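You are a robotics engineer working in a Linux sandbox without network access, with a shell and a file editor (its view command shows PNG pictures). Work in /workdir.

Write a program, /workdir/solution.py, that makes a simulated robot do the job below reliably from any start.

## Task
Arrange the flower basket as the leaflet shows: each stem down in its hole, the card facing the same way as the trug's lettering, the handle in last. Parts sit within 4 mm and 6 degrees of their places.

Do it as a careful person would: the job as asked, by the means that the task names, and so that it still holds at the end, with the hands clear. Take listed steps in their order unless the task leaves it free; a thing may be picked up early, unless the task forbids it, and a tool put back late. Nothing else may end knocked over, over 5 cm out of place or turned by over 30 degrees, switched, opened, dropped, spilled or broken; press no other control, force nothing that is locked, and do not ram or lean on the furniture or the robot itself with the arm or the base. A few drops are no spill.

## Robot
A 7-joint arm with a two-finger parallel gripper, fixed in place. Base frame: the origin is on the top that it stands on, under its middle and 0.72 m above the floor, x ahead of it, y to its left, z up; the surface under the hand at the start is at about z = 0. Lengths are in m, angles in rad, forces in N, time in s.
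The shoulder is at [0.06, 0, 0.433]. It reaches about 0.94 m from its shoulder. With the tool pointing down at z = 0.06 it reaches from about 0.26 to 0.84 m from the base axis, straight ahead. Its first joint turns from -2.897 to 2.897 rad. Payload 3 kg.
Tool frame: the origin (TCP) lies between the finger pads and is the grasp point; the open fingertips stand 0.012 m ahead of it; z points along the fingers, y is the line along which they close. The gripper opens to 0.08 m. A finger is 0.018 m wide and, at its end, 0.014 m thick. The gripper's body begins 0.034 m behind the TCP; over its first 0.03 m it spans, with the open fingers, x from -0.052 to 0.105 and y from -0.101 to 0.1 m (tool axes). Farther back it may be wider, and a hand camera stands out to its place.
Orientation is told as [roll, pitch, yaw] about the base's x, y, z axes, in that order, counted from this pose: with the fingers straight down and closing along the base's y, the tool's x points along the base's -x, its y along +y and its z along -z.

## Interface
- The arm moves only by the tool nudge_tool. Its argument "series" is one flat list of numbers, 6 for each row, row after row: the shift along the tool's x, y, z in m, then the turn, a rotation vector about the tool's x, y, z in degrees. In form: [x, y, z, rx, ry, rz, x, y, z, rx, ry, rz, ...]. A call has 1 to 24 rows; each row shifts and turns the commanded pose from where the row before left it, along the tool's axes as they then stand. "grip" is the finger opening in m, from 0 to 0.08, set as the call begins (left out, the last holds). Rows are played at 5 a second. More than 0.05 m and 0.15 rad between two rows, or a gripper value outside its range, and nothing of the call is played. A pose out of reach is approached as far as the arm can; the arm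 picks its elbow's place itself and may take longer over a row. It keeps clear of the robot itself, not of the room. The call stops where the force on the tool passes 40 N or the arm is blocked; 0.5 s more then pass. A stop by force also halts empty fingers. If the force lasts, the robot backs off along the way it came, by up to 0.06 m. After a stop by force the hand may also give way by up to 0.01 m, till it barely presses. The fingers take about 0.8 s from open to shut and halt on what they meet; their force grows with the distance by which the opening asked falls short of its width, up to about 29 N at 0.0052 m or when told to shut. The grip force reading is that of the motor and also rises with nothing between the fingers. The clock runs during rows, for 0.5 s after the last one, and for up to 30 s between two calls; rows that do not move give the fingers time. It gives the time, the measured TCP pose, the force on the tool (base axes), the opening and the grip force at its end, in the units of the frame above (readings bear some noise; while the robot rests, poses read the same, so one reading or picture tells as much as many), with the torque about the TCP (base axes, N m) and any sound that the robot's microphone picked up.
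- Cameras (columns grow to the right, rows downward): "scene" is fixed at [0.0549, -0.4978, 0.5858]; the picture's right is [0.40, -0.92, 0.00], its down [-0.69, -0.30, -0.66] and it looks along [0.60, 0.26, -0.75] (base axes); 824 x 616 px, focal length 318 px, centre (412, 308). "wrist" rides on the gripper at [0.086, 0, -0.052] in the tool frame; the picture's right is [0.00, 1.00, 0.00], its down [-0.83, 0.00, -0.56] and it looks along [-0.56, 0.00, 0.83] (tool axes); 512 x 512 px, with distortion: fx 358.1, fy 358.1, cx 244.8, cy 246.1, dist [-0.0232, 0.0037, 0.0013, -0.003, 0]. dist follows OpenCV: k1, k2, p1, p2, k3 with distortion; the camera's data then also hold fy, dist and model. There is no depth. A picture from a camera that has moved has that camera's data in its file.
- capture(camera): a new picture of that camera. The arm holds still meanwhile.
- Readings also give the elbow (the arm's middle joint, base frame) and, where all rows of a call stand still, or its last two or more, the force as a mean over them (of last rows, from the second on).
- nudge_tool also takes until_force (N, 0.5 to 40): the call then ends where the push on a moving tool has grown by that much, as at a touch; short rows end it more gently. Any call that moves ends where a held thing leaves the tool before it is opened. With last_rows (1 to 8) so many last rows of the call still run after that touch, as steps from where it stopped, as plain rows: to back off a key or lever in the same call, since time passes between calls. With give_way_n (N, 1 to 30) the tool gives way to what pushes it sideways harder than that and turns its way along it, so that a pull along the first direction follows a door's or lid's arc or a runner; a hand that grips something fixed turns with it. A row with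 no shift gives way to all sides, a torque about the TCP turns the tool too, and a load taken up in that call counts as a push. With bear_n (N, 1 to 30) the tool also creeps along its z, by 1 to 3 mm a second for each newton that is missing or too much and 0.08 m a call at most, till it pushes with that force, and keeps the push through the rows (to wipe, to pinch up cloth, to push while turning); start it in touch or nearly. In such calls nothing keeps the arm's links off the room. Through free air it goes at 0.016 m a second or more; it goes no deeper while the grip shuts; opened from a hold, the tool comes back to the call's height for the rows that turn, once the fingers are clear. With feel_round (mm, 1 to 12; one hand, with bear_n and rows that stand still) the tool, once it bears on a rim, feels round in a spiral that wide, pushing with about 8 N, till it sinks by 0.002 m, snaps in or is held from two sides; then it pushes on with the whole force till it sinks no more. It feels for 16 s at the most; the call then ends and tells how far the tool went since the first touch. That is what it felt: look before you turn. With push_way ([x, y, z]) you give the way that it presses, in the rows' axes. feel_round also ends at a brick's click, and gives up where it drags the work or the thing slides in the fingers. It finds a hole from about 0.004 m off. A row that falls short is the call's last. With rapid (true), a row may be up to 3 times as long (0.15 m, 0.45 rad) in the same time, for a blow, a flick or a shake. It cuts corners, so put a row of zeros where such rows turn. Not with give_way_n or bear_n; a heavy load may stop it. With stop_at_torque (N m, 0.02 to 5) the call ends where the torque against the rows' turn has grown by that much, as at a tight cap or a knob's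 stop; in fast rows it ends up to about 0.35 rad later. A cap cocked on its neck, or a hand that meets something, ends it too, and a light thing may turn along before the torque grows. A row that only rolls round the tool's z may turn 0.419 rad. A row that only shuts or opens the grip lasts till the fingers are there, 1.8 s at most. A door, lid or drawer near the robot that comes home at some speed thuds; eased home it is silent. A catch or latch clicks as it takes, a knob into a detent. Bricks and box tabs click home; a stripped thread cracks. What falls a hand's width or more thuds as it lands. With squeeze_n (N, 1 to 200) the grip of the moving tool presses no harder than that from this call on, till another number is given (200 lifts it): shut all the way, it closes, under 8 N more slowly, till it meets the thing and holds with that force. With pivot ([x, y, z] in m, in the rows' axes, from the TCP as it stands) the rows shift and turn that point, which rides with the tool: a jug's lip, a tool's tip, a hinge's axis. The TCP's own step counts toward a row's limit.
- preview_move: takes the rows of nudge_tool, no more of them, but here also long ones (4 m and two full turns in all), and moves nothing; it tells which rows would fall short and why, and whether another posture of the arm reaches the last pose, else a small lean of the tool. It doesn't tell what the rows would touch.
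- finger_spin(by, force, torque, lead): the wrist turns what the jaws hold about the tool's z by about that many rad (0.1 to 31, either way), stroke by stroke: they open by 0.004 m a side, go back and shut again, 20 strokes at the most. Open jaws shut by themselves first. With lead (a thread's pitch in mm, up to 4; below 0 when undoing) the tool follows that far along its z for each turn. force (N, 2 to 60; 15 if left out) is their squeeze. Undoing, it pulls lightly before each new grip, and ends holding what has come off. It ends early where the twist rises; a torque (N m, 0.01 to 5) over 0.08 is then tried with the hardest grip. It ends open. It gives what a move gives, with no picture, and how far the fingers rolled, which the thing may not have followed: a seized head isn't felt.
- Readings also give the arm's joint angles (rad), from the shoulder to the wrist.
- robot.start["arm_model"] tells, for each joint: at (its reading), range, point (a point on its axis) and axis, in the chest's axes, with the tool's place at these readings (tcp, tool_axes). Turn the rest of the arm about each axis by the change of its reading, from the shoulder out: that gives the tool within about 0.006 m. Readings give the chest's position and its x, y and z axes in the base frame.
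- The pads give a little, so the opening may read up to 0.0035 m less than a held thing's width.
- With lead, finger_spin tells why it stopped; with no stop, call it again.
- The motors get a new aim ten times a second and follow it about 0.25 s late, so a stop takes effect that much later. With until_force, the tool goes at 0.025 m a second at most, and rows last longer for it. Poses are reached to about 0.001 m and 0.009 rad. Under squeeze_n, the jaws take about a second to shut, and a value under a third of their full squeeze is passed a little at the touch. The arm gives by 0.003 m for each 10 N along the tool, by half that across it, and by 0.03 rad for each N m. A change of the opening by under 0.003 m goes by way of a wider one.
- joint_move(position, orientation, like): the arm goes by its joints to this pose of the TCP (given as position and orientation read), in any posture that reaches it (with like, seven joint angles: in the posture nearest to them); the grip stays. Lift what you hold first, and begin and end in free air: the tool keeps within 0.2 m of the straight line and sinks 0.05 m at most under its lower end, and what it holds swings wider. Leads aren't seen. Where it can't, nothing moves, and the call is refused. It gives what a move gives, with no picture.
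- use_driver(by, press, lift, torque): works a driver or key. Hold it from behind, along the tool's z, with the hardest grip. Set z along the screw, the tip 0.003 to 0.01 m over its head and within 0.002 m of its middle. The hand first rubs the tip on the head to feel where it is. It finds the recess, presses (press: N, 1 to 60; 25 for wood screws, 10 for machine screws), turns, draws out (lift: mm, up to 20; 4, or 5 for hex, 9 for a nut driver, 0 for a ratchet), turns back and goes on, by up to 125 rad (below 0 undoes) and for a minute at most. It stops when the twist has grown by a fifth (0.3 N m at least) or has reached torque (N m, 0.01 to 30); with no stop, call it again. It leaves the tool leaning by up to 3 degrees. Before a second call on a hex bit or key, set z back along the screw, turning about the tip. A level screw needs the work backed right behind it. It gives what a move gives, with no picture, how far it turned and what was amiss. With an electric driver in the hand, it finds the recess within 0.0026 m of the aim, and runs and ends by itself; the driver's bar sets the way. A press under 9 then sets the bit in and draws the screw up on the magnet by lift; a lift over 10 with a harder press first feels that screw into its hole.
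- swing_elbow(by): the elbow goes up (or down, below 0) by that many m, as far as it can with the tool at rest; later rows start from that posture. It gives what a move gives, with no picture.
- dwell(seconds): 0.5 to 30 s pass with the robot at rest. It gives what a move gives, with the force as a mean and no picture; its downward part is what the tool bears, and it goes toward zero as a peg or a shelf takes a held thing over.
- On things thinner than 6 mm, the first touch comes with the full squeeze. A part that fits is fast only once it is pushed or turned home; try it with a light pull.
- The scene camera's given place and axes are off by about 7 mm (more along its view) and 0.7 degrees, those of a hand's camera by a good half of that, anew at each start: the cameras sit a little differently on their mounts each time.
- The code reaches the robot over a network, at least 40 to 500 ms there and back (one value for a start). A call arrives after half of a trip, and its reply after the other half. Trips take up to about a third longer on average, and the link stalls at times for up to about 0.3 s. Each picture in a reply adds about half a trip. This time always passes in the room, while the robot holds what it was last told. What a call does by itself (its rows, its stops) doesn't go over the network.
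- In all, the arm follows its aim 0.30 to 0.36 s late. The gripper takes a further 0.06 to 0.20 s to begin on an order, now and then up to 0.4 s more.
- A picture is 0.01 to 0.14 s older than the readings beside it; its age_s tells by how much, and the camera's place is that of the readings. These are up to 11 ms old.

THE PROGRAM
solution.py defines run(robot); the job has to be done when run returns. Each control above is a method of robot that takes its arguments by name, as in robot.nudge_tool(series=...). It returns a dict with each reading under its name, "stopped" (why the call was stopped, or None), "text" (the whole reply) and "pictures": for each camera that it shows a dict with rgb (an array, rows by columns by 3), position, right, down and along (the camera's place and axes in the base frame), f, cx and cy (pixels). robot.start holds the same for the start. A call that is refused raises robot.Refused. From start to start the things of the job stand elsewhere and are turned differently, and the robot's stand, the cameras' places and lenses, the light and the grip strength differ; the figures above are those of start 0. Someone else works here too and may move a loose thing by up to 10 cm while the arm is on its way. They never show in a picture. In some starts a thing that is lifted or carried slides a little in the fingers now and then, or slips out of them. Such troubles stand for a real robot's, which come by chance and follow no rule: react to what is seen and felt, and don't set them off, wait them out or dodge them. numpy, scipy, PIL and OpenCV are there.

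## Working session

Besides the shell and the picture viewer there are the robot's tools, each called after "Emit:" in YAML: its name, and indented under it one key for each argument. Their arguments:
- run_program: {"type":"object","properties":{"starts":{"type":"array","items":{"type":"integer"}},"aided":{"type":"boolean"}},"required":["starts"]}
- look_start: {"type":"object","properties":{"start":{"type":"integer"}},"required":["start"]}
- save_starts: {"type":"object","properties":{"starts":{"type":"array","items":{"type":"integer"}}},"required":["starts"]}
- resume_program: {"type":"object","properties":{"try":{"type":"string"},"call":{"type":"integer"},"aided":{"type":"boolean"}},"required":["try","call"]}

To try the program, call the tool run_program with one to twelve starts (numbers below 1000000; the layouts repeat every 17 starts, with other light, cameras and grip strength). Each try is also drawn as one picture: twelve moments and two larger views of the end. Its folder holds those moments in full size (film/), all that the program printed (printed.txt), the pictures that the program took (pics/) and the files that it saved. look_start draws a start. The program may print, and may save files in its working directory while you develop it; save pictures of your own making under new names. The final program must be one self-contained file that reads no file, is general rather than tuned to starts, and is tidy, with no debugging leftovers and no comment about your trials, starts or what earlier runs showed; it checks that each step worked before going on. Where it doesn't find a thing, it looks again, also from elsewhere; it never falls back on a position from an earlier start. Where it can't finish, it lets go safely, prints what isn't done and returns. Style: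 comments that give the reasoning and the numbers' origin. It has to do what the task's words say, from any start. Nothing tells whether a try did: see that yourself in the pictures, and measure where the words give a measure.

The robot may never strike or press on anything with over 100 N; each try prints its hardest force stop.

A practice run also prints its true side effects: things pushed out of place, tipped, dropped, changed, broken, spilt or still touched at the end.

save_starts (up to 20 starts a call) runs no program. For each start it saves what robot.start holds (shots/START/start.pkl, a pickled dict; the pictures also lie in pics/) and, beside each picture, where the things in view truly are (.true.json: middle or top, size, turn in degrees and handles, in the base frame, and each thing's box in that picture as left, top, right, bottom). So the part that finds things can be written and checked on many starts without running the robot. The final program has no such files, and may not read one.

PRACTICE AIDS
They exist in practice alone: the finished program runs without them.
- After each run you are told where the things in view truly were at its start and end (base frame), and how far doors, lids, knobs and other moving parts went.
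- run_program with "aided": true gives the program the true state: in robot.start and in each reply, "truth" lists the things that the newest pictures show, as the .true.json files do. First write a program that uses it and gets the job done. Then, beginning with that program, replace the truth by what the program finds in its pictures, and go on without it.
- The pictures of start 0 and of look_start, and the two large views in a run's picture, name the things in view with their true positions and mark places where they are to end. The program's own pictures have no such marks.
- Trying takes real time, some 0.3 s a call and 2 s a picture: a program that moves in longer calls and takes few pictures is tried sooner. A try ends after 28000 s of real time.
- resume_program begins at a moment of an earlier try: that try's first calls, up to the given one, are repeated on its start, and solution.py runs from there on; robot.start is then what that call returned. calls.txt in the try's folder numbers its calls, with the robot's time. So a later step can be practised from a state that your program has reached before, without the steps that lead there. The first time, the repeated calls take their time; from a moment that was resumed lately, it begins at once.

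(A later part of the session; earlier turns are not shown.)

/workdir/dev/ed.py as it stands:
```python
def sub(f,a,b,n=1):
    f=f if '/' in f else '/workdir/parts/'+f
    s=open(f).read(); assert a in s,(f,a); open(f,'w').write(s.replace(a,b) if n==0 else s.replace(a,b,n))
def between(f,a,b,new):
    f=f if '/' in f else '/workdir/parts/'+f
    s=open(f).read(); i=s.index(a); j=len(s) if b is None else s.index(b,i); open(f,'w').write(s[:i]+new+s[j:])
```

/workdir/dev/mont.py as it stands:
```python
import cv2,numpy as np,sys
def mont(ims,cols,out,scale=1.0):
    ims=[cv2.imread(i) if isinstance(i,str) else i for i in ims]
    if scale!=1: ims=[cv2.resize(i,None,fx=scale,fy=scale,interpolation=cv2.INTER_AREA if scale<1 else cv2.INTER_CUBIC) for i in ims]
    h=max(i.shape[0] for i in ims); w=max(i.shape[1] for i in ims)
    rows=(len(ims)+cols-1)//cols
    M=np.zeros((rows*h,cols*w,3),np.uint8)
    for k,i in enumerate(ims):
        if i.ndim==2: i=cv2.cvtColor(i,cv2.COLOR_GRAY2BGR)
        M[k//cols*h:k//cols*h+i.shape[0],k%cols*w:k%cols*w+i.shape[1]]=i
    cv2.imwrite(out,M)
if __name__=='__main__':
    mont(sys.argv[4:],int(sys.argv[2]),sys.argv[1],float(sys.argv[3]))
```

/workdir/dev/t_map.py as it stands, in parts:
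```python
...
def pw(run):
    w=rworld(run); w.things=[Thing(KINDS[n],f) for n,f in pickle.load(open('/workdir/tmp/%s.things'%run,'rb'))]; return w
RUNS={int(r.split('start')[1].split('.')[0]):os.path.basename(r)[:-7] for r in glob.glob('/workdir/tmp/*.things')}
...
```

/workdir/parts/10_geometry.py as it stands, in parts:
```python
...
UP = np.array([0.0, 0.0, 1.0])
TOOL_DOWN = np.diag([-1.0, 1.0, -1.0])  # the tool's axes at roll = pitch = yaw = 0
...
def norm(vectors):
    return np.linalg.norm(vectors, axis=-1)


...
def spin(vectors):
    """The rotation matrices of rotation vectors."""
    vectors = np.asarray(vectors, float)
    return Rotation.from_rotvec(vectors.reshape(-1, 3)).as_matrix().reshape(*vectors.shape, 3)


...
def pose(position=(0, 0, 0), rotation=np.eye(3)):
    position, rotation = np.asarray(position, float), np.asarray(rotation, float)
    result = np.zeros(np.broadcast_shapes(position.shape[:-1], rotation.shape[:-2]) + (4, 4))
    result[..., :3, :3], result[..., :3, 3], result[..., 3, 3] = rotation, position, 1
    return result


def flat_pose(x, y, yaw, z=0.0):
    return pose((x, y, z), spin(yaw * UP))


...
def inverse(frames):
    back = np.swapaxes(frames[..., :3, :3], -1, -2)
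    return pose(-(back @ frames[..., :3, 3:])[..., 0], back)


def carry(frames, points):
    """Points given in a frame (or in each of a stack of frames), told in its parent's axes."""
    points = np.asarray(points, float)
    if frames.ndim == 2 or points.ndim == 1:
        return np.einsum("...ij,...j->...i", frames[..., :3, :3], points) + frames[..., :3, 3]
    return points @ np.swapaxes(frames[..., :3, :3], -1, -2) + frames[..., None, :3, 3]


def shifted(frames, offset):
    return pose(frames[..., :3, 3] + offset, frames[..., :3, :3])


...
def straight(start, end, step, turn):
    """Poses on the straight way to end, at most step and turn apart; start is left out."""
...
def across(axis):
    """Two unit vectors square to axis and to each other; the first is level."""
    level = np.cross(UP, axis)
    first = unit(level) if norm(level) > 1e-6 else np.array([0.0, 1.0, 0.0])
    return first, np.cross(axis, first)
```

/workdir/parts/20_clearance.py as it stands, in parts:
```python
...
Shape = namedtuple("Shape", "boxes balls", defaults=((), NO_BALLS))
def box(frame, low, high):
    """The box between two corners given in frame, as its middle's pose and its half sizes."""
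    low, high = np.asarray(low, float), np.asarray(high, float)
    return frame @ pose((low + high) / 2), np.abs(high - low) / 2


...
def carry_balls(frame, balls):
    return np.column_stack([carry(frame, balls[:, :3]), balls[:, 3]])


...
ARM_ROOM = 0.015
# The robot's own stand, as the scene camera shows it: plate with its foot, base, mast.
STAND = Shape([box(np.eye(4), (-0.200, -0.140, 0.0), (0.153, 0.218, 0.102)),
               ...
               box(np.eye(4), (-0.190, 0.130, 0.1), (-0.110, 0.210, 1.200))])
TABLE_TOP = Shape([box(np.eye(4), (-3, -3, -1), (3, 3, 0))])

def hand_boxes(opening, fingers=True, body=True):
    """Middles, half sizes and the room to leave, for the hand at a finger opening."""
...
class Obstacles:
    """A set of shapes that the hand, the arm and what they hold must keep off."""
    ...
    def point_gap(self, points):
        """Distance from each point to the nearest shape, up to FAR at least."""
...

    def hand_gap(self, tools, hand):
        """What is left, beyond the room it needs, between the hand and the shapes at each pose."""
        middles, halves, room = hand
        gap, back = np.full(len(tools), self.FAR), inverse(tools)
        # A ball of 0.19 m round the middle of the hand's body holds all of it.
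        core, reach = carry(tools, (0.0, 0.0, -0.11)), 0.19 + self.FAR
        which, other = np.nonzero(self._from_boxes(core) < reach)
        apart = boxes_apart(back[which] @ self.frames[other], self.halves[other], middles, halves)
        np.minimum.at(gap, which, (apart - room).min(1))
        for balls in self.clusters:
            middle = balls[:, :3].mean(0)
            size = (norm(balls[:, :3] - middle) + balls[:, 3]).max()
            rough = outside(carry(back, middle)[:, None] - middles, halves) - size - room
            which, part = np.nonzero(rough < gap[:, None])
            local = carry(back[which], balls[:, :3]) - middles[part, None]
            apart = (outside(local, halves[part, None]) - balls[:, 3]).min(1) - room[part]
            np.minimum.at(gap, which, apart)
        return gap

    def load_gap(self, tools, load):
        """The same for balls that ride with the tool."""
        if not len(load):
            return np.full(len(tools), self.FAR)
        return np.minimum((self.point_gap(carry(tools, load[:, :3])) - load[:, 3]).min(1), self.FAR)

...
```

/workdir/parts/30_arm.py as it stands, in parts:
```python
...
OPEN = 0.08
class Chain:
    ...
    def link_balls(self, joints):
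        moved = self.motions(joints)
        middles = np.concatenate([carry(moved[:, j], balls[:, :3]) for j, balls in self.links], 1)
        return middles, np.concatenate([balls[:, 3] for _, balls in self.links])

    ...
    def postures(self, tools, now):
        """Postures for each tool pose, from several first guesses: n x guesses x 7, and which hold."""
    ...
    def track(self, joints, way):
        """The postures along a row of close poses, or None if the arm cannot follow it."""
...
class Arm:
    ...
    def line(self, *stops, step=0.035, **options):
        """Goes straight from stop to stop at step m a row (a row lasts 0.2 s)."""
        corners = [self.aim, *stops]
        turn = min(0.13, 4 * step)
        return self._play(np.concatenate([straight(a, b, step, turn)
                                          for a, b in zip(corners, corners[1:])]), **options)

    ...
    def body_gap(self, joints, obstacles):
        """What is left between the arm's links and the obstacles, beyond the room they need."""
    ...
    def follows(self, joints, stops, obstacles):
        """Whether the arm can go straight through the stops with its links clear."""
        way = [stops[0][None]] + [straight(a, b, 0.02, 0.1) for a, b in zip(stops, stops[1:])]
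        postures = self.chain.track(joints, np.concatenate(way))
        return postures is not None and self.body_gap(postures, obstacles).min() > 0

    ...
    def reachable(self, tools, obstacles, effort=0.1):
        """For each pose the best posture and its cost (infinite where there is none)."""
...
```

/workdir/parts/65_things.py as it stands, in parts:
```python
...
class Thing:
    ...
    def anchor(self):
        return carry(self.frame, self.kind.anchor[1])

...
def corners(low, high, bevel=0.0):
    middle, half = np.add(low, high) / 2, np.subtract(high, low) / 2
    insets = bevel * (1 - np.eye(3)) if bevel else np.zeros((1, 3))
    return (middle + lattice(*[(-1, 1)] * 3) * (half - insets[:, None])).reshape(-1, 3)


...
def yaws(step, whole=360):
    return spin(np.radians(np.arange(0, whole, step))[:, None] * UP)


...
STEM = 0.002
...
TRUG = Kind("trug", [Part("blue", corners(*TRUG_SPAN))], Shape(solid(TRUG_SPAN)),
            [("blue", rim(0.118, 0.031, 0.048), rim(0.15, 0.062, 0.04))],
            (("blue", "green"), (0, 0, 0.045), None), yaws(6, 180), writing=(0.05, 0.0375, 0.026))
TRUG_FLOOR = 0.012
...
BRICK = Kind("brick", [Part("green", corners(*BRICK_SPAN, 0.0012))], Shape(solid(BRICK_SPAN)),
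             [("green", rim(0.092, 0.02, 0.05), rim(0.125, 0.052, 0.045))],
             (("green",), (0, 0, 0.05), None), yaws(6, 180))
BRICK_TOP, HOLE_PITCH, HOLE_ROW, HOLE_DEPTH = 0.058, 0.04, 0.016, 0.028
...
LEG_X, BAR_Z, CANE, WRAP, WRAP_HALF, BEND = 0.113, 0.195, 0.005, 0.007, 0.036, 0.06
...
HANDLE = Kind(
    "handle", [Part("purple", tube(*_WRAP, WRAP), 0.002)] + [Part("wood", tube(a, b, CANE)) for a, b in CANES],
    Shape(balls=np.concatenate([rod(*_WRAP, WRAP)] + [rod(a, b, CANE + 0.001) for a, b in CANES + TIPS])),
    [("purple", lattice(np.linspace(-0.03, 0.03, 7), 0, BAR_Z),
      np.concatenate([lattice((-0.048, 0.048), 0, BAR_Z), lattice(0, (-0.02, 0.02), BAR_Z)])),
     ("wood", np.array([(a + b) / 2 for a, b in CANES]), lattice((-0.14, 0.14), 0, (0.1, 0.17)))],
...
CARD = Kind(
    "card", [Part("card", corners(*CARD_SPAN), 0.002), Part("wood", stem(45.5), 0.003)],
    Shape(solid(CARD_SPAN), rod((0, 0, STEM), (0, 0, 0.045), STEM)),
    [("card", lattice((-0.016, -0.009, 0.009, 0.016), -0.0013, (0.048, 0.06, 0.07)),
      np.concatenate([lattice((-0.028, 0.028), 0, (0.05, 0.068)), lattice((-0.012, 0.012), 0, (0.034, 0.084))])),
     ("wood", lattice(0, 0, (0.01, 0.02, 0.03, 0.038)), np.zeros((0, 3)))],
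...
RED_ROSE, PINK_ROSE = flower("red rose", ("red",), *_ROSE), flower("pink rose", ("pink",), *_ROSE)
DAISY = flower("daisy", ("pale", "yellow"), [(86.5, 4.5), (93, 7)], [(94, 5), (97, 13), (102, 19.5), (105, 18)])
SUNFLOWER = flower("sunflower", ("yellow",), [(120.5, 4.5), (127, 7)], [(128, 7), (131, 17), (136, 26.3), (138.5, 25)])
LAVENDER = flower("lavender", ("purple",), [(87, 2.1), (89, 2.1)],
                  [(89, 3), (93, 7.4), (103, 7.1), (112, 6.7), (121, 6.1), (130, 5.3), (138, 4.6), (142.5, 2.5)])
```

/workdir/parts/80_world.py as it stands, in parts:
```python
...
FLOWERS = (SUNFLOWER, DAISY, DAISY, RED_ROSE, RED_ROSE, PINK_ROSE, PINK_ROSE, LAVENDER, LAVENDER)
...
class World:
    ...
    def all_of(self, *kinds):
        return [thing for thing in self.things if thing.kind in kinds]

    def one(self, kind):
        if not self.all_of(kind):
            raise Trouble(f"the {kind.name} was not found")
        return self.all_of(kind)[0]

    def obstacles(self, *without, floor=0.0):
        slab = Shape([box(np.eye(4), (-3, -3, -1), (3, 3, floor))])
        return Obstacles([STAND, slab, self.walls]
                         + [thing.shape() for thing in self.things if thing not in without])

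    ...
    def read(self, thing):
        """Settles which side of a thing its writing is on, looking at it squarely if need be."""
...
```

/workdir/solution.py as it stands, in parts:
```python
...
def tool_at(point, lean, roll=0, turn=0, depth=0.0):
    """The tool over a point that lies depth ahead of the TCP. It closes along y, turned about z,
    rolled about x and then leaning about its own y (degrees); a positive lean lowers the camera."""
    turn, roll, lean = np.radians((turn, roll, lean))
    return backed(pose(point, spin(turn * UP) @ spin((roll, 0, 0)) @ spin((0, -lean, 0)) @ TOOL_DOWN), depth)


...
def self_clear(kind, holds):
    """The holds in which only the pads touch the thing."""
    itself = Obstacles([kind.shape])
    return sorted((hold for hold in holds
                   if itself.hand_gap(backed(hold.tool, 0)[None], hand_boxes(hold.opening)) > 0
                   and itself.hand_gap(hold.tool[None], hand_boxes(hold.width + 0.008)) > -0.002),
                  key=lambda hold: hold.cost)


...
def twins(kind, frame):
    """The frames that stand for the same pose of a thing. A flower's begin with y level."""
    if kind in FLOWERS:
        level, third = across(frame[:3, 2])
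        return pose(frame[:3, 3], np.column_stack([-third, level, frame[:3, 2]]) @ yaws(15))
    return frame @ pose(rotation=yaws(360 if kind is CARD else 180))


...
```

View /workdir/tmp/b.png

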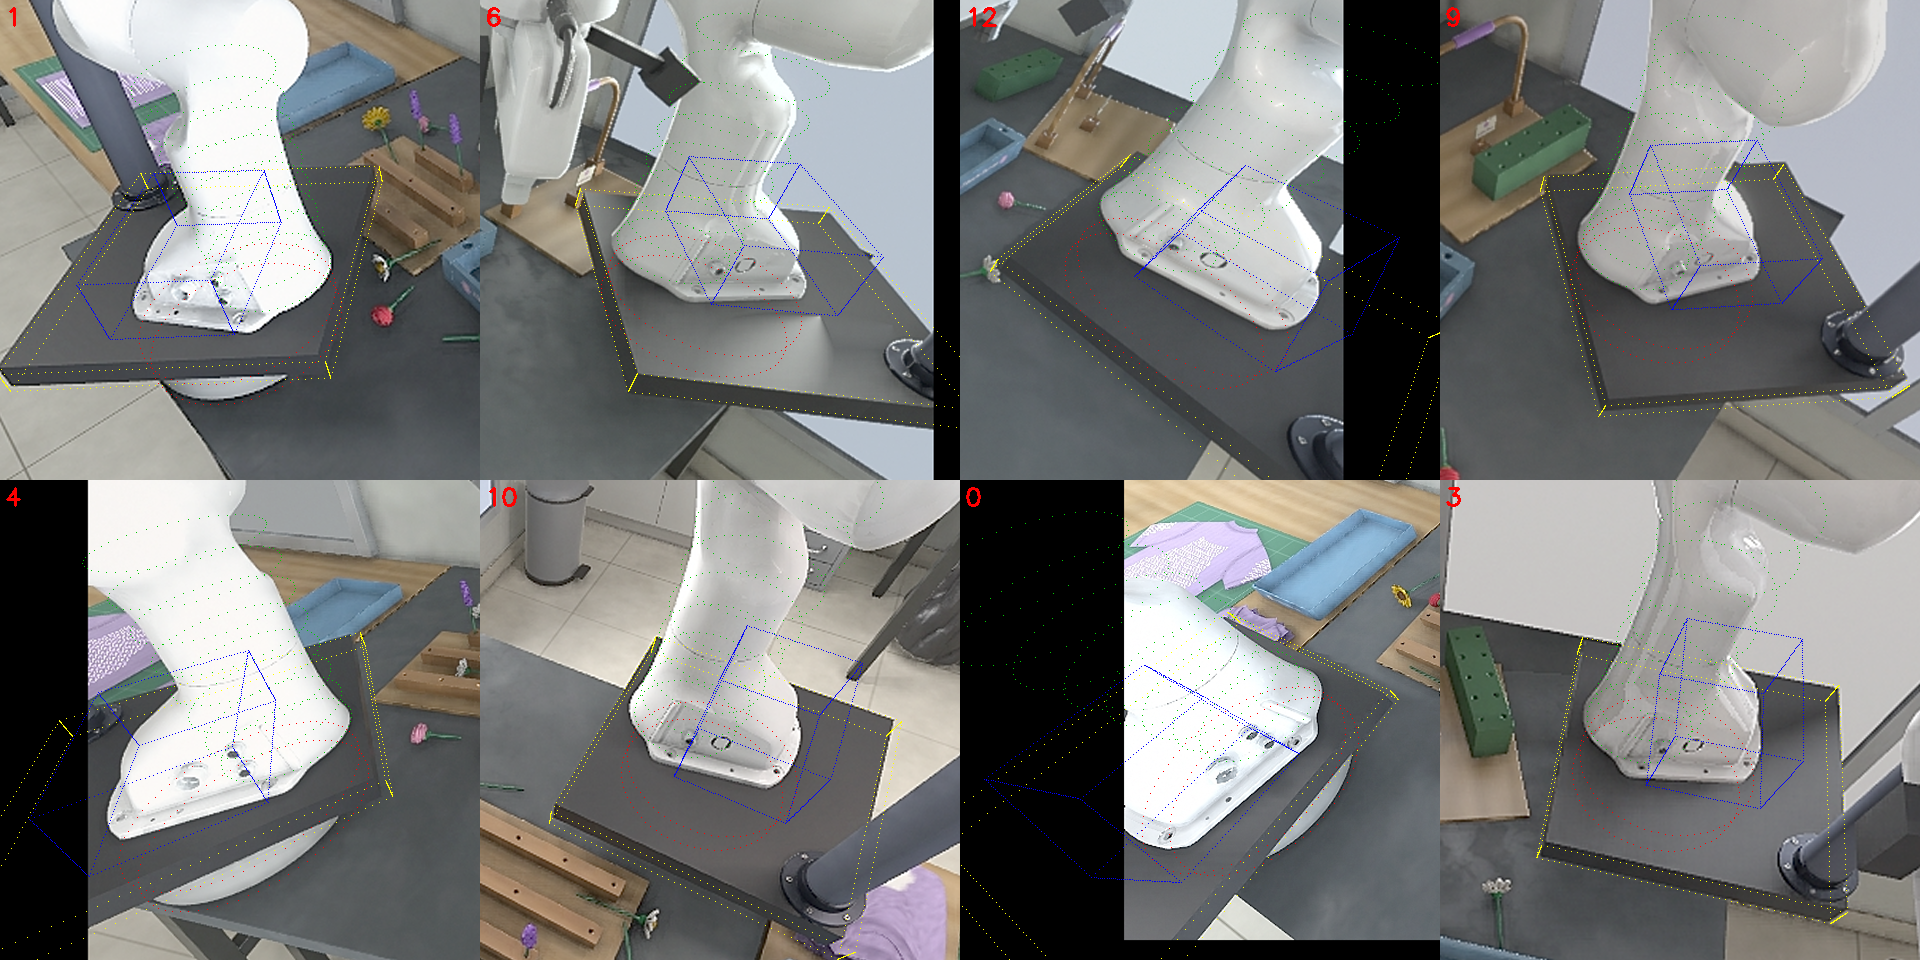

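View /workdir/tmp/a.png

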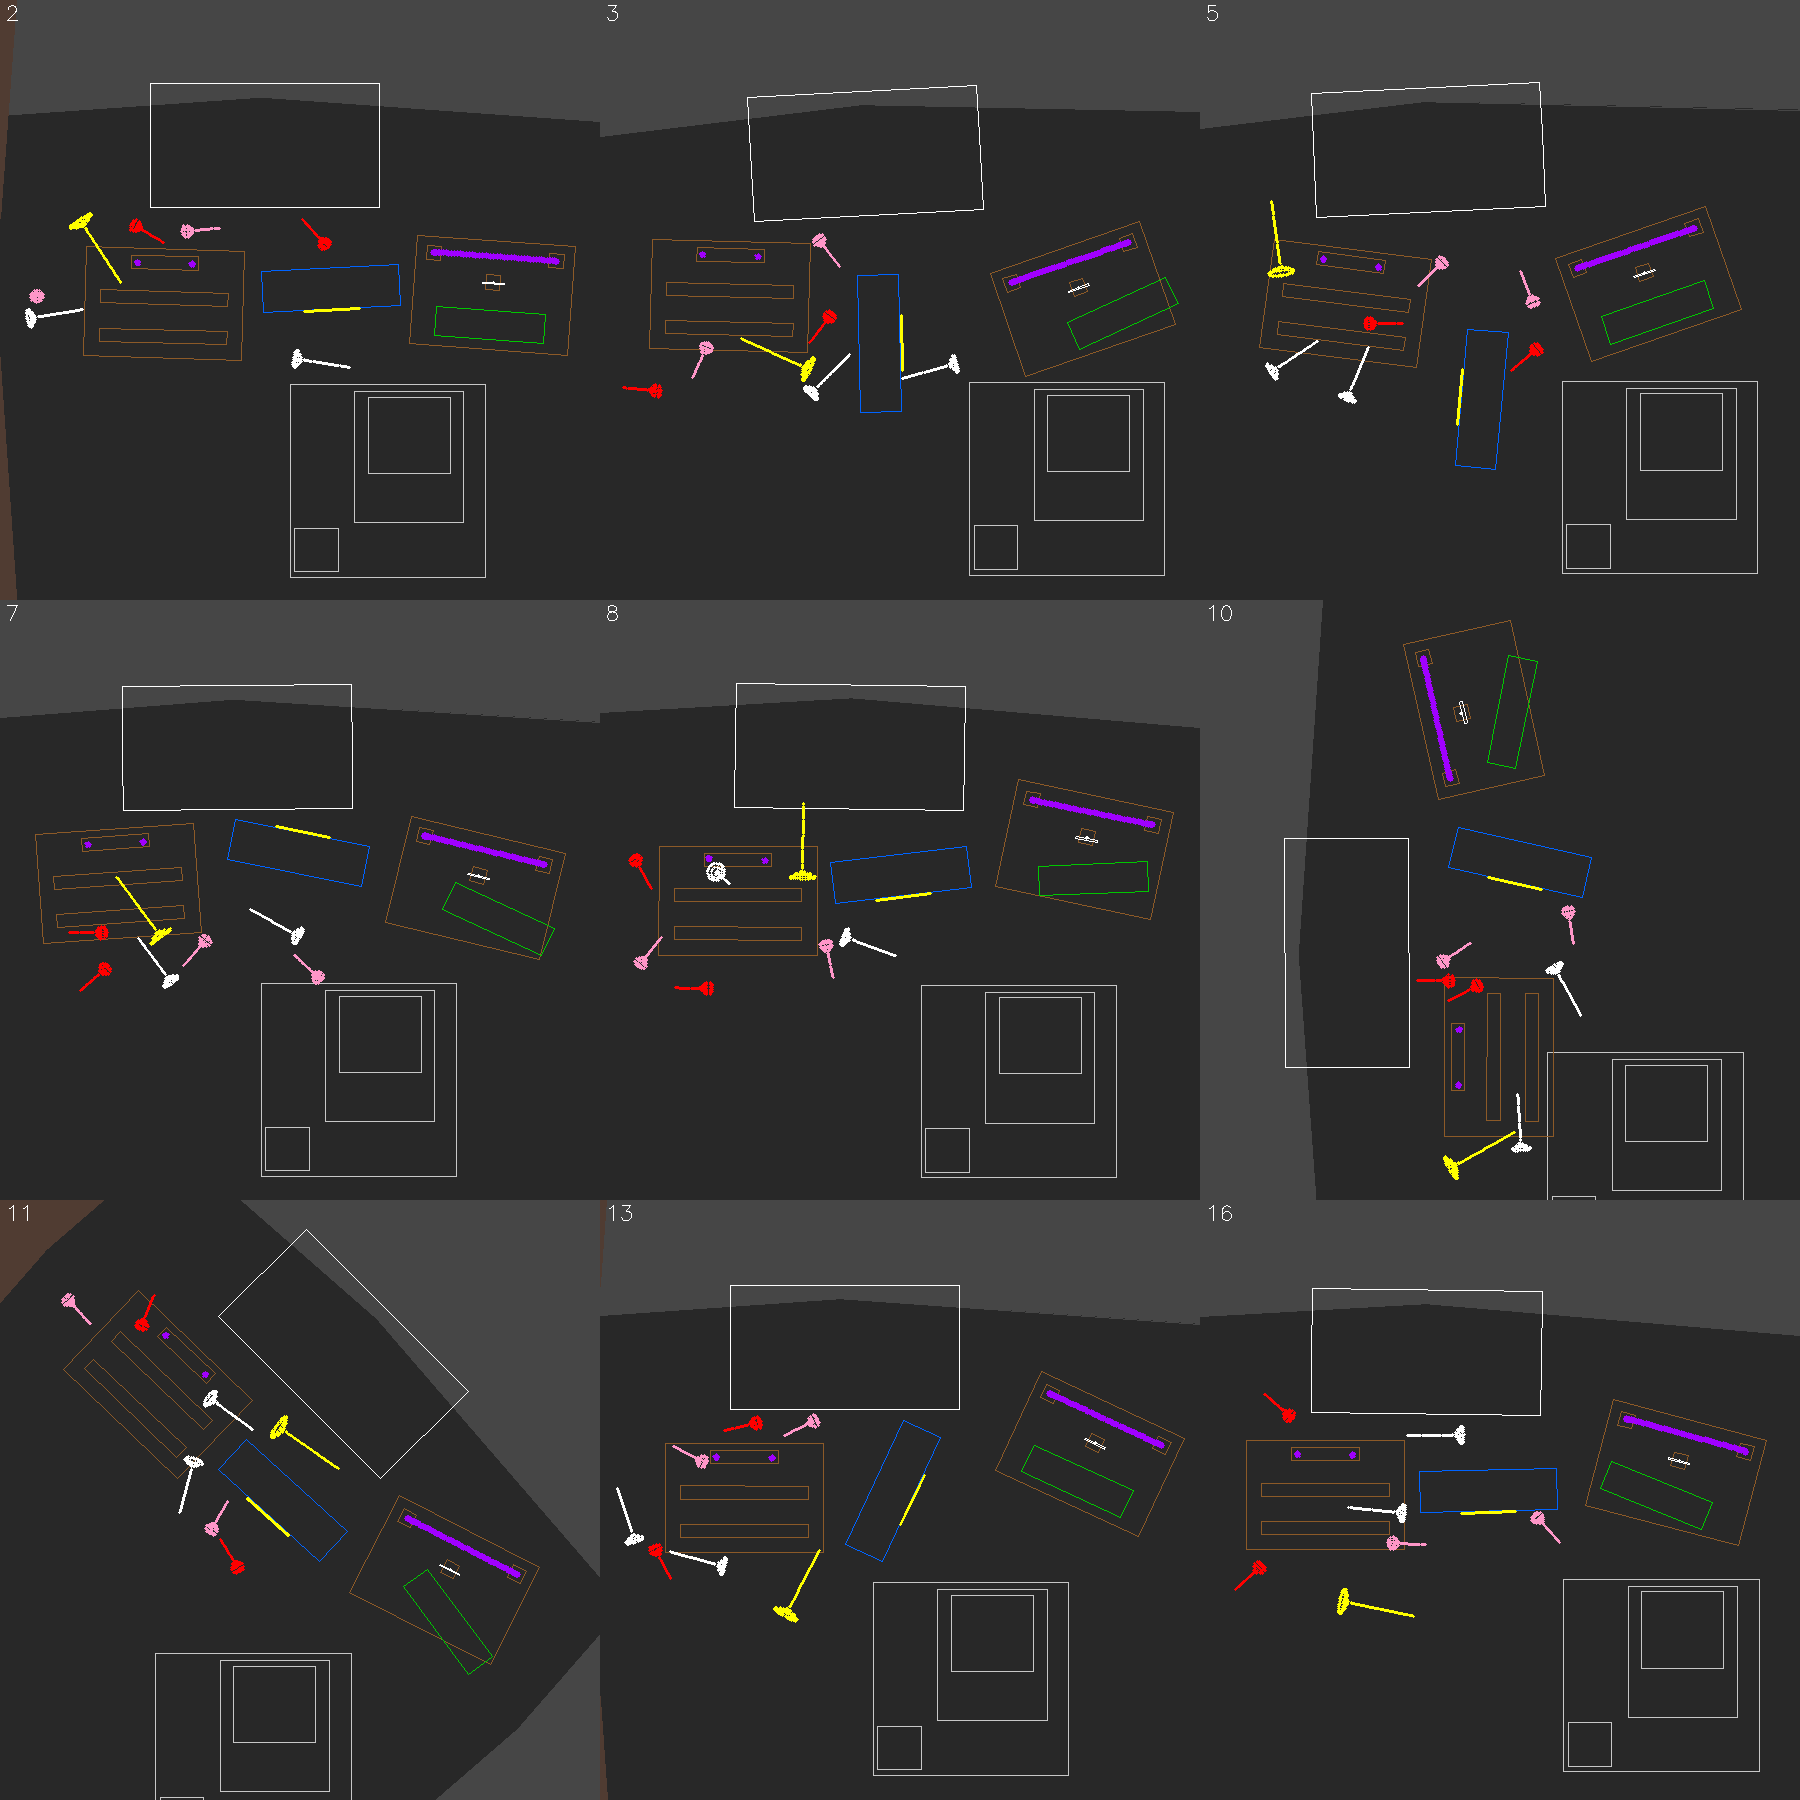

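```bash
cd /workdir; cat > tmp/a.py <<'E'
exec(open('/workdir/dev/ed.py').read())
between('20_clearance.py',"# The robot's own stand","TABLE_TOP",'''# The robot's own stand, as the scene camera shows it: foot, plate, the base's back, mast, and
# the base's round column.
STAND = Shape([box(np.eye(4), (-0.140, -0.125, 0.00), (0.125, 0.140, 0.07)),
               box(np.eye(4), (-0.200, -0.140, 0.07), (0.153, 0.218, 0.10)),
               box(np.eye(4), (-0.100, -0.097, 0.10), (0.050, 0.097, 0.20)),
               box(np.eye(4), (-0.190, 0.130, 0.10), (-0.110, 0.210, 1.20))],
              np.linspace((0.06, 0, 0.11, 0.078), (0.06, 0, 0.45, 0.06), 12))
''')
sub('20_clearance.py','''    def hand_gap(self, tools, hand):
        """What is left, beyond the room it needs, between the hand and the shapes at each pose."""
        middles, halves, room = hand
        gap, back = np.full(len(tools), self.FAR), inverse(tools)
        # A ball of 0.19 m round the middle of the hand's body holds all of it.
        core, reach = carry(tools, (0.0, 0.0, -0.11)), 0.19 + self.FAR
''','''    def hand_gap(self, tools, hand, far=FAR):
        """What is left, beyond the room it needs, between the hand and the shapes at each pose."""
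        middles, halves, room = hand
        gap, back = np.full(len(tools), far), inverse(tools)
        # A ball of 0.19 m round the middle of the hand's body holds all of it.
        core, reach = carry(tools, (0.0, 0.0, -0.11)), 0.19 + far
''')
sub('20_clearance.py','''            size = (norm(balls[:, :3] - middle) + balls[:, 3]).max()
            rough =''','''            size = (norm(balls[:, :3] - middle) + balls[:, 3]).max()
            if norm(core - middle).min(initial=9) > reach + size:
                continue
            rough =''')
E
python3 tmp/a.py
cat > parts/85_plan.py <<'E'


# ---------------------------------------------------------------------------------------------
# Holds: the ways in which the fingers can take each kind of thing.
# ---------------------------------------------------------------------------------------------

# In the thing's frame: the tool once the fingers are shut, and before that (they may turn the
# thing as they shut). Then the width between them, the opening to come with, and a cost for how
# much less sure this hold is than the best. A rough one serves only to move a thing aside.
Hold = namedtuple("Hold", "tool before width opening cost rough")


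def backed(tools, by):
    return tools @ pose((0, 0, -by))


def tool_at(point, lean, roll=0, turn=0, depth=0.0):
    """The tool over a point that lies depth ahead of the TCP. It closes along y, turned about z,
    rolled about x and then leaning about its own y (degrees); a positive lean lowers the camera."""
    turn, roll, lean = np.radians((turn, roll, lean))
    rotation = spin(turn * UP) @ spin((roll, 0, 0)) @ spin((0, -lean, 0)) @ TOOL_DOWN
    return backed(pose(point, rotation), depth)


def square(tool, width, opening, cost, rough=False):
    return Hold(tool, tool, width, opening, cost, rough)


def askew(hold, thickness):
    """Rough versions of a hold that come 25 degrees off it, so that the thing swings into line.
    Aslant, a thing that is this thick along the pads needs a wider opening."""
    return [hold._replace(before=hold.tool @ flat_pose(0, 0, angle), cost=hold.cost + 0.8, rough=True,
                          opening=hold.opening + 0.4 * thickness) for angle in (-0.44, 0.44)]


def unseen_tip(tool):
    """A cost for holds in which the camera cannot check the tip that is to find a hole: it sees
    from 0 to 69 degrees off the tool's z, and the head hides what lies behind it."""
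    eye = carry(tool, (0.086, 0, -0.052))
    x, _, z = -eye @ tool[:3, :3]
    return 0.8 * (not 0.03 < np.arctan2(-x, z) < 1.15 or abs(eye[0]) < 0.25 * eye[2])


def flower_holds(heads, width, stems, rim=None):
    """Holds across the head and across the stem, at these heights, and holds on the head's rim
    (its height, thickness, and the TCP's distance from the axis). On a flower that lies, the
    hand clears the table from a lean of 35 degrees on."""
    holds = []
    leans = (0, 20, 35, 45, 55, 65, 75, 90, 105, 120, 135)
    for lean, side in itertools.product(leans, (1, -1)):
        for z, depth, spare in itertools.product(heads, (0, 0.004, 0.008), (0.018, 0.009)):
            tool = tool_at((0, 0, z), side * lean, depth=depth)
            cost = 0.004 * lean + 8000 * depth ** 2 + 35 * (0.018 - spare)
            holds.append(square(tool, width, width + spare, cost, lean > 90))
            holds += askew(holds[-1], 0.018) * (75 <= lean <= 105 and spare < 0.01)
        for z, depth, opening in itertools.product(stems * (lean > 50), (0.003, 0.008), (0.02, 0.012)):
            tool = tool_at((0, 0, z), side * lean, depth=depth)
            cost = 0.3 + 0.004 * lean + 5000 * depth ** 2 + 35 * (0.02 - opening)
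            holds.append(square(tool, 2 * STEM, opening, cost, lean > 105))
            holds += askew(holds[-1], 0.018) * (75 <= lean <= 105 and opening < 0.015)
    for roll, spare in itertools.product((90, -90, 75, -75, 105, -105) if rim else (), (0.016, 0.009)):
        z, thickness, distance = rim
        before, tool = (tool_at((0, 0, z), 0, each, depth=distance) for each in (roll, 90 * np.sign(roll)))
        cost = 0.7 + 0.02 * abs(abs(roll) - 90) + 35 * (0.016 - spare)
        holds.append(Hold(tool, before, thickness, thickness + spare, cost, True))
        holds += askew(holds[-1], 0.018) * (abs(roll) == 90 and spare < 0.01)
    return holds


def brick_holds():
    """Across its top edge: the trug's sides come up to 20 mm under that."""
    return [square(tool_at((x, 0, 0.054), lean), 0.054, opening,
                   12 * abs(x) + 0.01 * abs(lean) + 30 * (OPEN - opening))
            for x in (0, -0.025, 0.025, -0.05, 0.05, -0.07, 0.07)
            for lean in (0, -12, 12, -24, 24, -36, 36) for opening in (OPEN, 0.066)]


def card_holds():
    """By its edges or by its faces. It turns freely in its block, so fingers that shut on its
    faces may come up to 50 degrees off."""
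    holds = []
    for lean, depth in itertools.product((0, 15, 25, 35, 45, 60, 75, -15, -25, -35, -45, -60, -75), (0, 0.007)):
        cost = 0.004 * abs(lean) + 8000 * depth ** 2
        holds += [square(tool_at((0, -0.0013, 0.065), lean, turn=turn, depth=depth), 0.04, 0.058, cost)
                  for turn in (90, -90)]
        for turn, off in itertools.product((0, 180), (0, -17, 17, -34, 34, -50, 50)):
            tool, before = (tool_at((0, -0.0013, 0.065), lean, turn=each, depth=depth) for each in (turn, turn + off))
            holds.append(Hold(tool, before, 0.0026, 0.022 + 0.0006 * abs(off), cost + 0.3 + 0.01 * abs(off), False))
    return holds


def handle_holds():
    """On its wrap. Rolled about the bar, the camera sees past the bar to the far leg."""
    return [square(tool_at((0, 0, BAR_Z), lean, roll, depth=depth), 2 * WRAP, 0.04,
                   0.5 * (roll == 0) + 0.008 * abs(roll) + 0.01 * abs(lean) + 8000 * depth ** 2)
            for roll in (0, -20, 20, -35, 35, -50, 50, -65, 65, -80, 80)
            for lean in (0, -15, 15, -30, 30) for depth in (0, 0.004, 0.008)]


def self_clear(kind, holds):
    """The holds in which only the pads touch the thing."""
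    itself = Obstacles([kind.shape])
    return [hold for hold in holds
            if itself.hand_gap(hold.before[None], hand_boxes(hold.opening), 0.001) > -0.001
            and itself.hand_gap(hold.tool[None], hand_boxes(hold.width + 0.008), 0.001) > -0.002]


_ROSE_HOLDS = flower_holds((0.062,), 0.029, (0.034,), (0.0615, 0.02, 0.019))
HOLDS = {kind: self_clear(kind, holds) for kind, holds in {
    RED_ROSE: _ROSE_HOLDS, PINK_ROSE: _ROSE_HOLDS,
    DAISY: flower_holds((0.101,), 0.039, (0.05, 0.072), (0.0995, 0.011, 0.021)),
    SUNFLOWER: flower_holds((0.135,), 0.053, (0.07, 0.1), (0.133, 0.011, 0.023)),
    LAVENDER: flower_holds((0.105, 0.125), 0.012, (0.07,)),
    BRICK: brick_holds(), CARD: card_holds(), HANDLE: handle_holds()}.items()}


# ---------------------------------------------------------------------------------------------
# Planning: choosing a hold with which a thing can be both picked up and set where it is to go.
# ---------------------------------------------------------------------------------------------

# The tool's poses before, at and after a pick or a setting down, and the posture at the first.
Move = namedtuple("Move", "cost joints stops")
BACK_OFF, LIFT, HOVER, RELEASE = 0.06, 0.045, 0.05, 0.009
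ROOMY = 0.006  # a gap that costs nothing


def twins(kind, frame):
    """The frames that stand for the same pose of a thing. A flower's begin with y level."""
    if kind in FLOWERS:
        level, third = across(frame[:3, 2])
        return pose(frame[:3, 3], np.column_stack([-third, level, frame[:3, 2]]) @ yaws(15))
    return frame @ pose(rotation=yaws(360 if kind is CARD else 180))


def tightness(ways, opening, obstacles):
    """A cost for the hand's narrowest gap along each of some ways; infinite if there is none."""
    hand, gaps = hand_boxes(opening), np.where(ways[0][:, 2, 2] < 0.35, ROOMY, -1)
    for way, shapes in [(ways[0], Obstacles([TABLE_TOP]))] + [(way, obstacles) for way in ways]:
        left = gaps > 0
        if left.any():
            gaps[left] = np.minimum(gaps[left], shapes.hand_gap(way[left], hand, ROOMY))
    return np.where(gaps > 0, 100 * (ROOMY - gaps), np.inf)


def cheapest(costs):
    return np.argsort(costs)[:np.isfinite(costs).sum()]


def moves(arm, tools, costs, options, obstacles, most=480):
    """Yields the index and the Move of poses that the arm can work at, the cheaper ones first.
    For an index, options gives the rows of stops to try."""
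    order = cheapest(costs)[:most]
    for first in range(0, len(order), 40):
        batch = order[first:first + 40]
        joints, strain = arm.reachable(tools[batch], obstacles, effort=0.02)
        for best in cheapest(costs[batch] + strain)[:12]:
            for stops in options(batch[best]):
                way = arm.chain.track(joints[best], straight(stops[1], stops[0], 0.02, 0.1))
                if way is not None and arm.follows(way[-1], stops, obstacles):
                    yield batch[best], Move(costs[batch[best]] + strain[best], way[-1], stops)
                    break


def picks(arm, thing, holds, extra, obstacles):
    """Yields holds with the Move that picks a thing up in them; extra gives each a further cost."""
    frames, upright = twins(thing.kind, thing.frame), thing.frame[2, 2] > 0.7
    tools = np.array([frames @ hold.before for hold in holds]).reshape(-1, 4, 4)
    which, costs = np.repeat(np.arange(len(holds)), len(frames)), np.zeros(len(tools))
    openings = np.array([hold.opening for hold in holds])[which]
    for opening in np.unique(openings):
        own = tools[openings == opening]
        ways = [backed(own, by) for by in (0, 0.012, 0.03, BACK_OFF)]
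        costs[openings == opening] = tightness(ways, opening, obstacles)
    if not upright:
        costs += 1.5 * np.abs(tools[:, 2, 1])  # best with both fingers equally low
    for index in np.unique(which[np.isfinite(costs)]):
        costs[which == index] += holds[index].cost + extra(holds[index])
    shape = thing.kind.shape
    balls = np.concatenate([shape.balls[::3]] + [np.column_stack([carry(frame, corners(-half, half)), np.zeros(8)])
                                                 for frame, half in shape.boxes])
    sunk = min(obstacles.load_gap(thing.frame[None], balls)[0], 0)

    def options(index):
        """It leaves straight up, or, if it lies, the way that the hand came. On neither way, nor
        as it swings into line, may it run into more than it touches now."""
        tool, hold = tools[index], holds[which[index]]
        for end in [shifted(tool, LIFT * UP), backed(tool, BACK_OFF)][:2 - upright]:
            way = np.concatenate([tool[None], straight(tool, end, 0.015, 1)])
            load = carry_balls(inverse(hold.tool), balls)
            if obstacles.hand_gap(way, hand_boxes(hold.width)).min() > 0 \
                    and (upright or obstacles.load_gap(way, load).min() > sunk - 0.004):
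                yield [backed(tool, BACK_OFF), tool, end]

    for index, move in moves(arm, tools, costs, options, obstacles):
        yield holds[which[index]], move


def setting(goals, grasp, width, obstacles):
    """The tool's poses that bring a thing held at grasp to each of some goals, and their costs."""
    tools = goals @ grasp
    ways = [backed(tools, by) for by in (0, 0.015, 0.04)] + [shifted(tools, up * UP) for up in (0.02, HOVER)]
    return tools, tightness(ways, min(width + RELEASE, OPEN), obstacles)


def best_setting(arm, goals, costs, grasp, width, obstacles):
    """The Move that sets a held thing at the best of some goals, or None."""
    tools, tight = setting(goals, grasp, width, obstacles)

    def options(index):
        yield [shifted(tools[index], HOVER * UP), tools[index], backed(tools[index], 0.04)]

    return next((move for _, move in moves(arm, tools, costs + tight, options, obstacles, 120)), None)


def best_transfer(arm, thing, holds, goals, costs, extra, obstacles):
    """The cost, the hold and the pick that serve best to bring a thing to one of some goals, or
    None. Of the first few that work at both ends it takes the cheapest."""
    rough, settings, found = {}, {}, []

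    def at_goal(hold):
        key = hold.tool.tobytes(), hold.width
        if key not in rough:
            rough[key] = (costs + setting(goals, hold.tool, hold.width, obstacles)[1]).min()
        return rough[key] + extra(hold)

    for hold, pick in picks(arm, thing, holds, at_goal, obstacles):
        key = hold.tool.tobytes(), hold.width
        if key not in settings:
            settings[key] = best_setting(arm, goals, costs, hold.tool, hold.width, obstacles)
            if settings[key]:
                found.append((pick.cost - rough[key] + settings[key].cost, hold, pick))
            if len(found) > 2 or len(settings) > 24:
                break
    return min(found, key=lambda each: each[0], default=None)
E
cat > dev/t_plan.py <<'E'
exec(open('/workdir/dev/t_map.py').read())
ORDER=[(BRICK,0,0),(CARD,0,-1),(PINK_ROSE,-1,-1),(PINK_ROSE,1,-1),(RED_ROSE,-2,-1),(RED_ROSE,2,-1),(DAISY,-1,1),(DAISY,1,1),(SUNFLOWER,0,1),(LAVENDER,-2,1),(LAVENDER,2,1),(HANDLE,0,0)]
def nm(h):
    H=h.tool; lean=np.degrees(np.arccos(-H[2,2]))*(1 if H[2,0]<1e-6 else -1)
    return ('rim' if abs(H[2,1])>0.95 else '%d%s'%(round(lean),'s' if h.width<0.005 else ''))+('~' if not np.allclose(h.tool,h.before) else '')
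if __name__=='__main__' and 't_plan' in sys.argv[0]:
  for k in sys.argv[1:]:
    w=pw(RUNS[int(k)])
    T=w.one(TRUG).frame; done=[]; out='%2s'%k; t0=time.time()
    for kind,i,j in ORDER:
        G=T@pose((0,0,TRUG_FLOOR) if kind is BRICK else (0,0,0.022) if kind is HANDLE else (i*HOLE_PITCH,j*HOLE_ROW,0.042))
        goals=twins(kind,shifted(G,0.014*UP*(kind in FLOWERS)))
        res=[]
        for th in w.all_of(kind):
            if th in done: continue
            O=w.obstacles(th); b=best_transfer(w.arm,th,[h for h in HOLDS[kind] if not h.rough],goals,0,lambda h:unseen_tip(h.tool)*(kind not in(BRICK,HANDLE)),O); res.append((b[0] if b else 99,b,th))
        c,b,th=min(res,key=lambda r:r[0]); 
        if b: out+=' %s%.1f/%s'%(kind.name[0],c,nm(b[1]))
        else:
            for _,_,th in res:
                b=next(picks(w.arm,th,HOLDS[kind],lambda h:0,w.obstacles(th)),None)
                if b: out+=' %s(R%.1f/%s)'%(kind.name[0],b[1].cost,nm(b[0])); break
            else:
                b=next(picks(w.arm,th,HOLDS[kind],lambda h:0,w.obstacles(*w.all_of(*FLOWERS,HANDLE))),None)
                out+=' %s:%s%s'%(kind.name,'BLOCKED' if b else 'NONE',th.anchor[:2].round(2))
        th.frame=G; done.append(th)
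    print(out,'%.0fs'%(time.time()-t0),flush=True)
E
export OMP_NUM_THREADS=1; time (echo 0 1 2 3 4 5 6 7 8 9 10 11 12 13 16 | timeout 560 xargs -P2 -n8 python3 dev/t_plan.py)
```

```text
 0 b0.4/0 c0.9/15 p0.9/75 p(R0.9/rim) r0.6/65 r2.3/-65 d(R1.0/rim) d(R1.4/rim~) s1.5/-75 l0.1/20 l0.2/-20 h0.2/20 42s
 8 b1.2/0 c1.9/25 p1.8/-75s p1.8/75 r1.0/-75s r(R2.6/-120s) d0.3/45 d(R1.1/rim) s(R0.8/-105s) l0.0/0 l0.1/-20 h0.4/-25 48s
 1 b0.5/0 c1.3/15 p1.7/55s p(R2.9/90s~) red rose:BLOCKED[0.31 0.34] red rose:NONE[ 0.18 -0.  ] d(R1.4/rim) daisy:NONE[0.17 0.08] s1.1/45 l0.3/35 l0.1/20 h0.6/20 41s
 9 brick:NONE[ 0.14 -0.25] c1.5/15 p0.1/20 p(R1.9/rim~) r1.0/65s r(R0.9/-105) d0.3/35 d(R1.0/-105) s0.2/35 l0.1/20 l0.7/20 h0.5/20 52s
 2 b1.0/0 c1.7/15 p(R1.8/rim~) p(R1.5/135s) r(R2.4/-105~) red rose:BLOCKED[0.44 0.5 ] d0.9/65s daisy:NONE[0.2 0.2] s1.2/75 l0.1/20 l0.4/20 h0.4/35 42s
10 b0.4/0 c2.1/-60s~ p(R0.8/90s) p(R1.0/90s) r(R1.0/rim) r1.2/-75s d1.5/55s d(R1.0/rim) s1.4/90 l0.1/0 l0.1/20 h0.3/20 39s
 3 b1.6/0 c1.7/15 p(R1.6/-105) p1.4/65s r1.0/65 r(R0.7/rim) d(R2.1/-105~) d(R1.1/rim) s1.2/-90 l0.1/0 l0.0/0 h0.3/35 41s
11 b0.5/0 c1.3/15 p1.5/65s p(R1.7/105s) r1.6/-75s r(R2.1/rim~) d2.0/75s d(R1.1/rim~) s(R1.2/rim~) l0.0/0 l0.2/-20 h0.3/20 39s
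 4 b0.5/0 c0.9/15 p(R3.0/75s~) p(R0.8/rim) r1.7/-75s r(R2.6/75s~) d1.2/55 d(R1.3/rim) s1.1/65 l0.1/-20 l0.2/-20 h0.2/20 43s
12 b1.1/0 c1.9/15 p1.8/-75 pink rose:NONE[0.23 0.04] r(R3.3/rim~) r(R0.8/rim) d0.5/35 d(R2.1/rim~) s1.9/35 l0.4/20 l0.5/20 h0.5/35 41s
 5 b0.8/0 c1.3/15 p0.9/65 p(R0.8/rim) r(R1.0/rim) r(R2.1/rim~) d0.3/35 d1.8/65s s0.4/35 l0.1/-20 l0.1/-20 h0.2/20 51s
13 b0.7/0 c1.5/15 p(R2.3/rim~) p(R1.2/105s) r2.4/-75s red rose:BLOCKED[0.45 0.43] d1.4/75s d(R1.0/rim) s0.3/35 l0.4/-20 l0.1/-20 h0.4/20 47s
16 b1.1/0 c1.3/15 p1.4/-75s p(R1.6/-105s) r1.6/55s red rose:NONE[0.45 0.72] d2.1/-75 daisy:BLOCKED[0.42 0.41] s1.1/45 l0.0/0 l0.1/-20 h0.2/20 52s
 6 b1.0/0 card:NONE[ 0.12 -0.24] p1.3/-75s p(R1.1/105) r0.7/75 r1.1/45 d0.4/35 d1.3/90s s1.8/75 l0.1/-20 l0.4/-20 h0.4/35 70s
 7 b1.1/-12 c1.5/15 p(R0.8/rim) pink rose:NONE[0.16 0.11] r1.5/65s r(R0.8/rim) d0.6/45 d(R1.2/rim) s1.5/35 l0.3/20 l0.1/20 h0.2/20 52s
real	6m53.007s
user	9m49.437s
sys	0m3.349s
```

```bash
cd /workdir; cat > dev/t_diag.py <<'E'
exec(open('/workdir/dev/t_plan.py').read())
def diag(k,kind,xy,without=False):
    w=pw(RUNS[k]); th=min(w.all_of(kind),key=lambda t:norm(t.anchor[:2]-xy)); O=w.obstacles(th) if not without else w.obstacles(*w.all_of(*FLOWERS)); arm=w.arm
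    holds=HOLDS[kind]; frames=twins(kind,th.frame)
    tools=np.array([frames@h.before for h in holds]).reshape(-1,4,4); which=np.repeat(np.arange(len(holds)),len(frames)); costs=np.zeros(len(tools)); op=np.array([h.opening for h in holds])[which]
    for o in np.unique(op): costs[op==o]=tightness([backed(tools[op==o],by) for by in (0,0.012,0.03,BACK_OFF)],o,O)
    ok=np.nonzero(np.isfinite(costs))[0]; print('==',k,kind.name,th.anchor,th.frame[:3,2].round(2),'clear',len(ok),sorted({nm(holds[i]) for i in which[ok]}))
    if not len(ok): return
    ok=ok[::max(1,len(ok)//200)]
    J,good=arm.chain.postures(tools[ok],arm.joints); print('  IK',good.any(1).sum(),'of',len(ok))
    if good.any():
        gap=np.full(good.shape,-1.); gap[good]=arm.body_gap(J[good],O); print('  body ok',(gap>0).any(1).sum(),'best gap',gap.max())
        for i in np.argsort(-gap.max(1))[:3]:
            j=J[i,gap[i].argmax()]; m,r=arm.chain.link_balls(j[None]); g=O.point_gap(m[0])-r; g[:len(arm.chain.links[0][1])+len(arm.chain.links[1][1])]=9
            t=tools[ok[i]]; way=arm.chain.track(j,straight(t,backed(t,BACK_OFF),0.02,0.1))
            print('   ',nm(holds[which[ok[i]]]),'z',t[:3,2].round(2),j.round(2),'gap %.3f ball %d'%(gap[i].max(),g.argmin()),'track',way is not None, way is not None and arm.follows(way[-1],[backed(t,BACK_OFF),t,shifted(t,LIFT*UP)],O))
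if 'diag' in sys.argv[0]:
  w=pw(RUNS[1]); print(w.arm.chain.low,w.arm.chain.high,w.arm.chain.points,w.arm.chain.axes.round(2),[len(b) for _,b in w.arm.chain.links])
  for a in [(1,RED_ROSE,(0.18,0)),(1,DAISY,(0.17,0.08)),(9,BRICK,(0,0)),(2,DAISY,(0.2,0.2)),(12,PINK_ROSE,(0.23,0.04)),(16,RED_ROSE,(0.45,0.72)),(6,CARD,(0,0)),(7,PINK_ROSE,(0.16,0.11))]: diag(*a)
E
python3 dev/t_diag.py
```

```text
[-2.8623 -1.7279 -2.8623  0.1047 -2.8623 -0.576  -3.6477] [2.8623 1.7279 2.8623 3.0369 2.8623 3.1241 2.0769] [[ 0.0601  0.      0.433 ]
 [ 0.0601  0.      0.433 ]
 [ 0.0146 -0.1026  0.7284]
 [ 0.0439 -0.0313  0.7577]
 [ 0.179   0.2902  0.577 ]
 [ 0.179   0.2902  0.577 ]
 [ 0.2133  0.3712  0.47  ]] [[ 0.    0.    1.  ]
 [-0.91  0.41  0.  ]
 [-0.14 -0.32  0.93]
 [-0.92  0.38 -0.01]
 [ 0.3   0.71 -0.64]
 [-0.92  0.39  0.  ]
 [ 0.    0.   -1.  ]] [4, 3, 4, 6, 3]
== 1 red rose [ 0.1808 -0.0012  0.0152] [-0.55 -0.83  0.01] clear 0 []
== 1 daisy [0.1684 0.0848 0.0209] [-0.75 -0.65  0.12] clear 0 []
== 9 brick [ 0.139  -0.2451  0.058 ] [-0. -0.  1.] clear 0 []
== 2 daisy [0.1997 0.2046 0.0199] [0.15 0.97 0.19] clear 7 ['35', '45', 'rim', 'rim~']
  IK 7 of 7
  body ok 7 best gap 0.1029192134943579
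    rim~ z [-0.49 -0.01 -0.87] [ 1.26  0.62 -0.29  2.64  1.24  0.62 -0.24] gap 0.103 ball 17 track True True
    rim~ z [-0.49 -0.01 -0.87] [ 1.26  0.62 -0.29  2.64  1.24  0.62 -0.24] gap 0.103 ball 17 track True True
    45 z [ 0.09 -0.58 -0.81] [ 1.08  0.65 -0.    2.6  -0.75  0.55  0.56] gap 0.102 ball 19 track True True
== 12 pink rose [0.2336 0.0433 0.0166] [0.82 0.58 0.04] clear 4 ['-90s~', '-90~']
  IK 4 of 4
  body ok 4 best gap 0.056278159967723965
    -90~ z [ 0.03  0.02 -1.  ] [-0.83  0.81  0.45  2.79 -2.52  0.51 -1.24] gap 0.056 ball 18 track True True
    -90~ z [ 0.03  0.02 -1.  ] [-0.84  0.83  0.45  2.78 -2.52  0.52 -1.25] gap 0.054 ball 18 track True True
    -90~ z [ 0.03  0.02 -1.  ] [-0.85  0.85  0.45  2.77 -2.53  0.53 -1.27] gap 0.052 ball 18 track True True
== 16 red rose [0.4533 0.722  0.0138] [-0.66 -0.75 -0.04] clear 10 ['-105s~', '-120s', '105s~', '120s', '90s~', 'rim~']
  IK 0 of 10
== 6 card [ 0.1205 -0.2364  0.068 ] [-0.01  0.01  1.  ] clear 0 []
== 7 pink rose [0.1641 0.1138 0.0107] [-0.69 -0.72 -0.05] clear 0 []
```

```bash
cd /workdir; cat > tmp/a.py <<'E'
exec(open('/workdir/dev/lib.py').read())
import collections
D=collections.defaultdict(list)
for f in glob.glob('/workdir/runs/01[01]_start*/world.pkl'):
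    for t in pickle.load(open(f,'rb'))['truth']:
        if 'chenille' in t['name']: D[t['name'].split()[-1]].append((round(t.get('tilt',0)),round(t['centre'][2]*1000,1),tuple(np.round(np.array(t.get('foot_top_z',(0,0)))*1000,1))))
for k,v in D.items(): print(k,sorted(collections.Counter(v).items()))
print(pickle.load(open(f,'rb'))['truth'][3])
E
python3 tmp/a.py | sed 's/np.float64//g'
```

```text
rose [((4, 44.0, ((7.0), (81.0))), 1), ((77, 9.0, ((-16.0), (35.0))), 1), ((77, 10.0, ((-19.0), (38.0))), 1), ((77, 10.0, ((-16.0), (35.0))), 2), ((90, 15.0, ((-7.0), (36.0))), 1), ((90, 15.0, ((-4.0), (33.0))), 1), ((90, 15.0, ((0.0), (30.0))), 38), ((90, 23.0, ((1.0), (44.0))), 1), ((90, 23.0, ((4.0), (41.0))), 4), ((90, 23.0, ((8.0), (38.0))), 9), ((180, 36.0, ((0.0), (72.0))), 1)]
daisy [((19, 60.0, ((-1.0), (120.0))), 1), ((75, 16.0, ((-18.0), (50.0))), 2), ((79, 12.0, ((-19.0), (42.0))), 12), ((79, 20.0, ((-11.0), (50.0))), 3), ((80, 11.0, ((-27.0), (50.0))), 1), ((80, 11.0, ((-23.0), (46.0))), 2), ((84, 15.0, ((-15.0), (46.0))), 1), ((84, 16.0, ((-11.0), (42.0))), 7), ((86, 17.0, ((-7.0), (42.0))), 1)]
sprig [((1, 81.0, ((8.0), (153.0))), 29), ((3, 80.0, ((7.0), (153.0))), 1)]
sunflower [((76, 19.0, ((-25.0), (64.0))), 1), ((79, 15.0, ((-32.0), (61.0))), 1), ((79, 15.0, ((-25.0), (56.0))), 5), ((82, 19.0, ((-18.0), (56.0))), 5), ((85, 30.0, ((-3.0), (64.0))), 1), ((91, 36.0, ((8.0), (65.0))), 2)]
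{'name': 'red chenille rose', 'centre': [0.333, 0.081, 0.015], 'size': [0.03, 0.03, 0.072], 'yaw': -59.0, 'tilt': 90, 'foot_top_z': [0.0, 0.03]}
```

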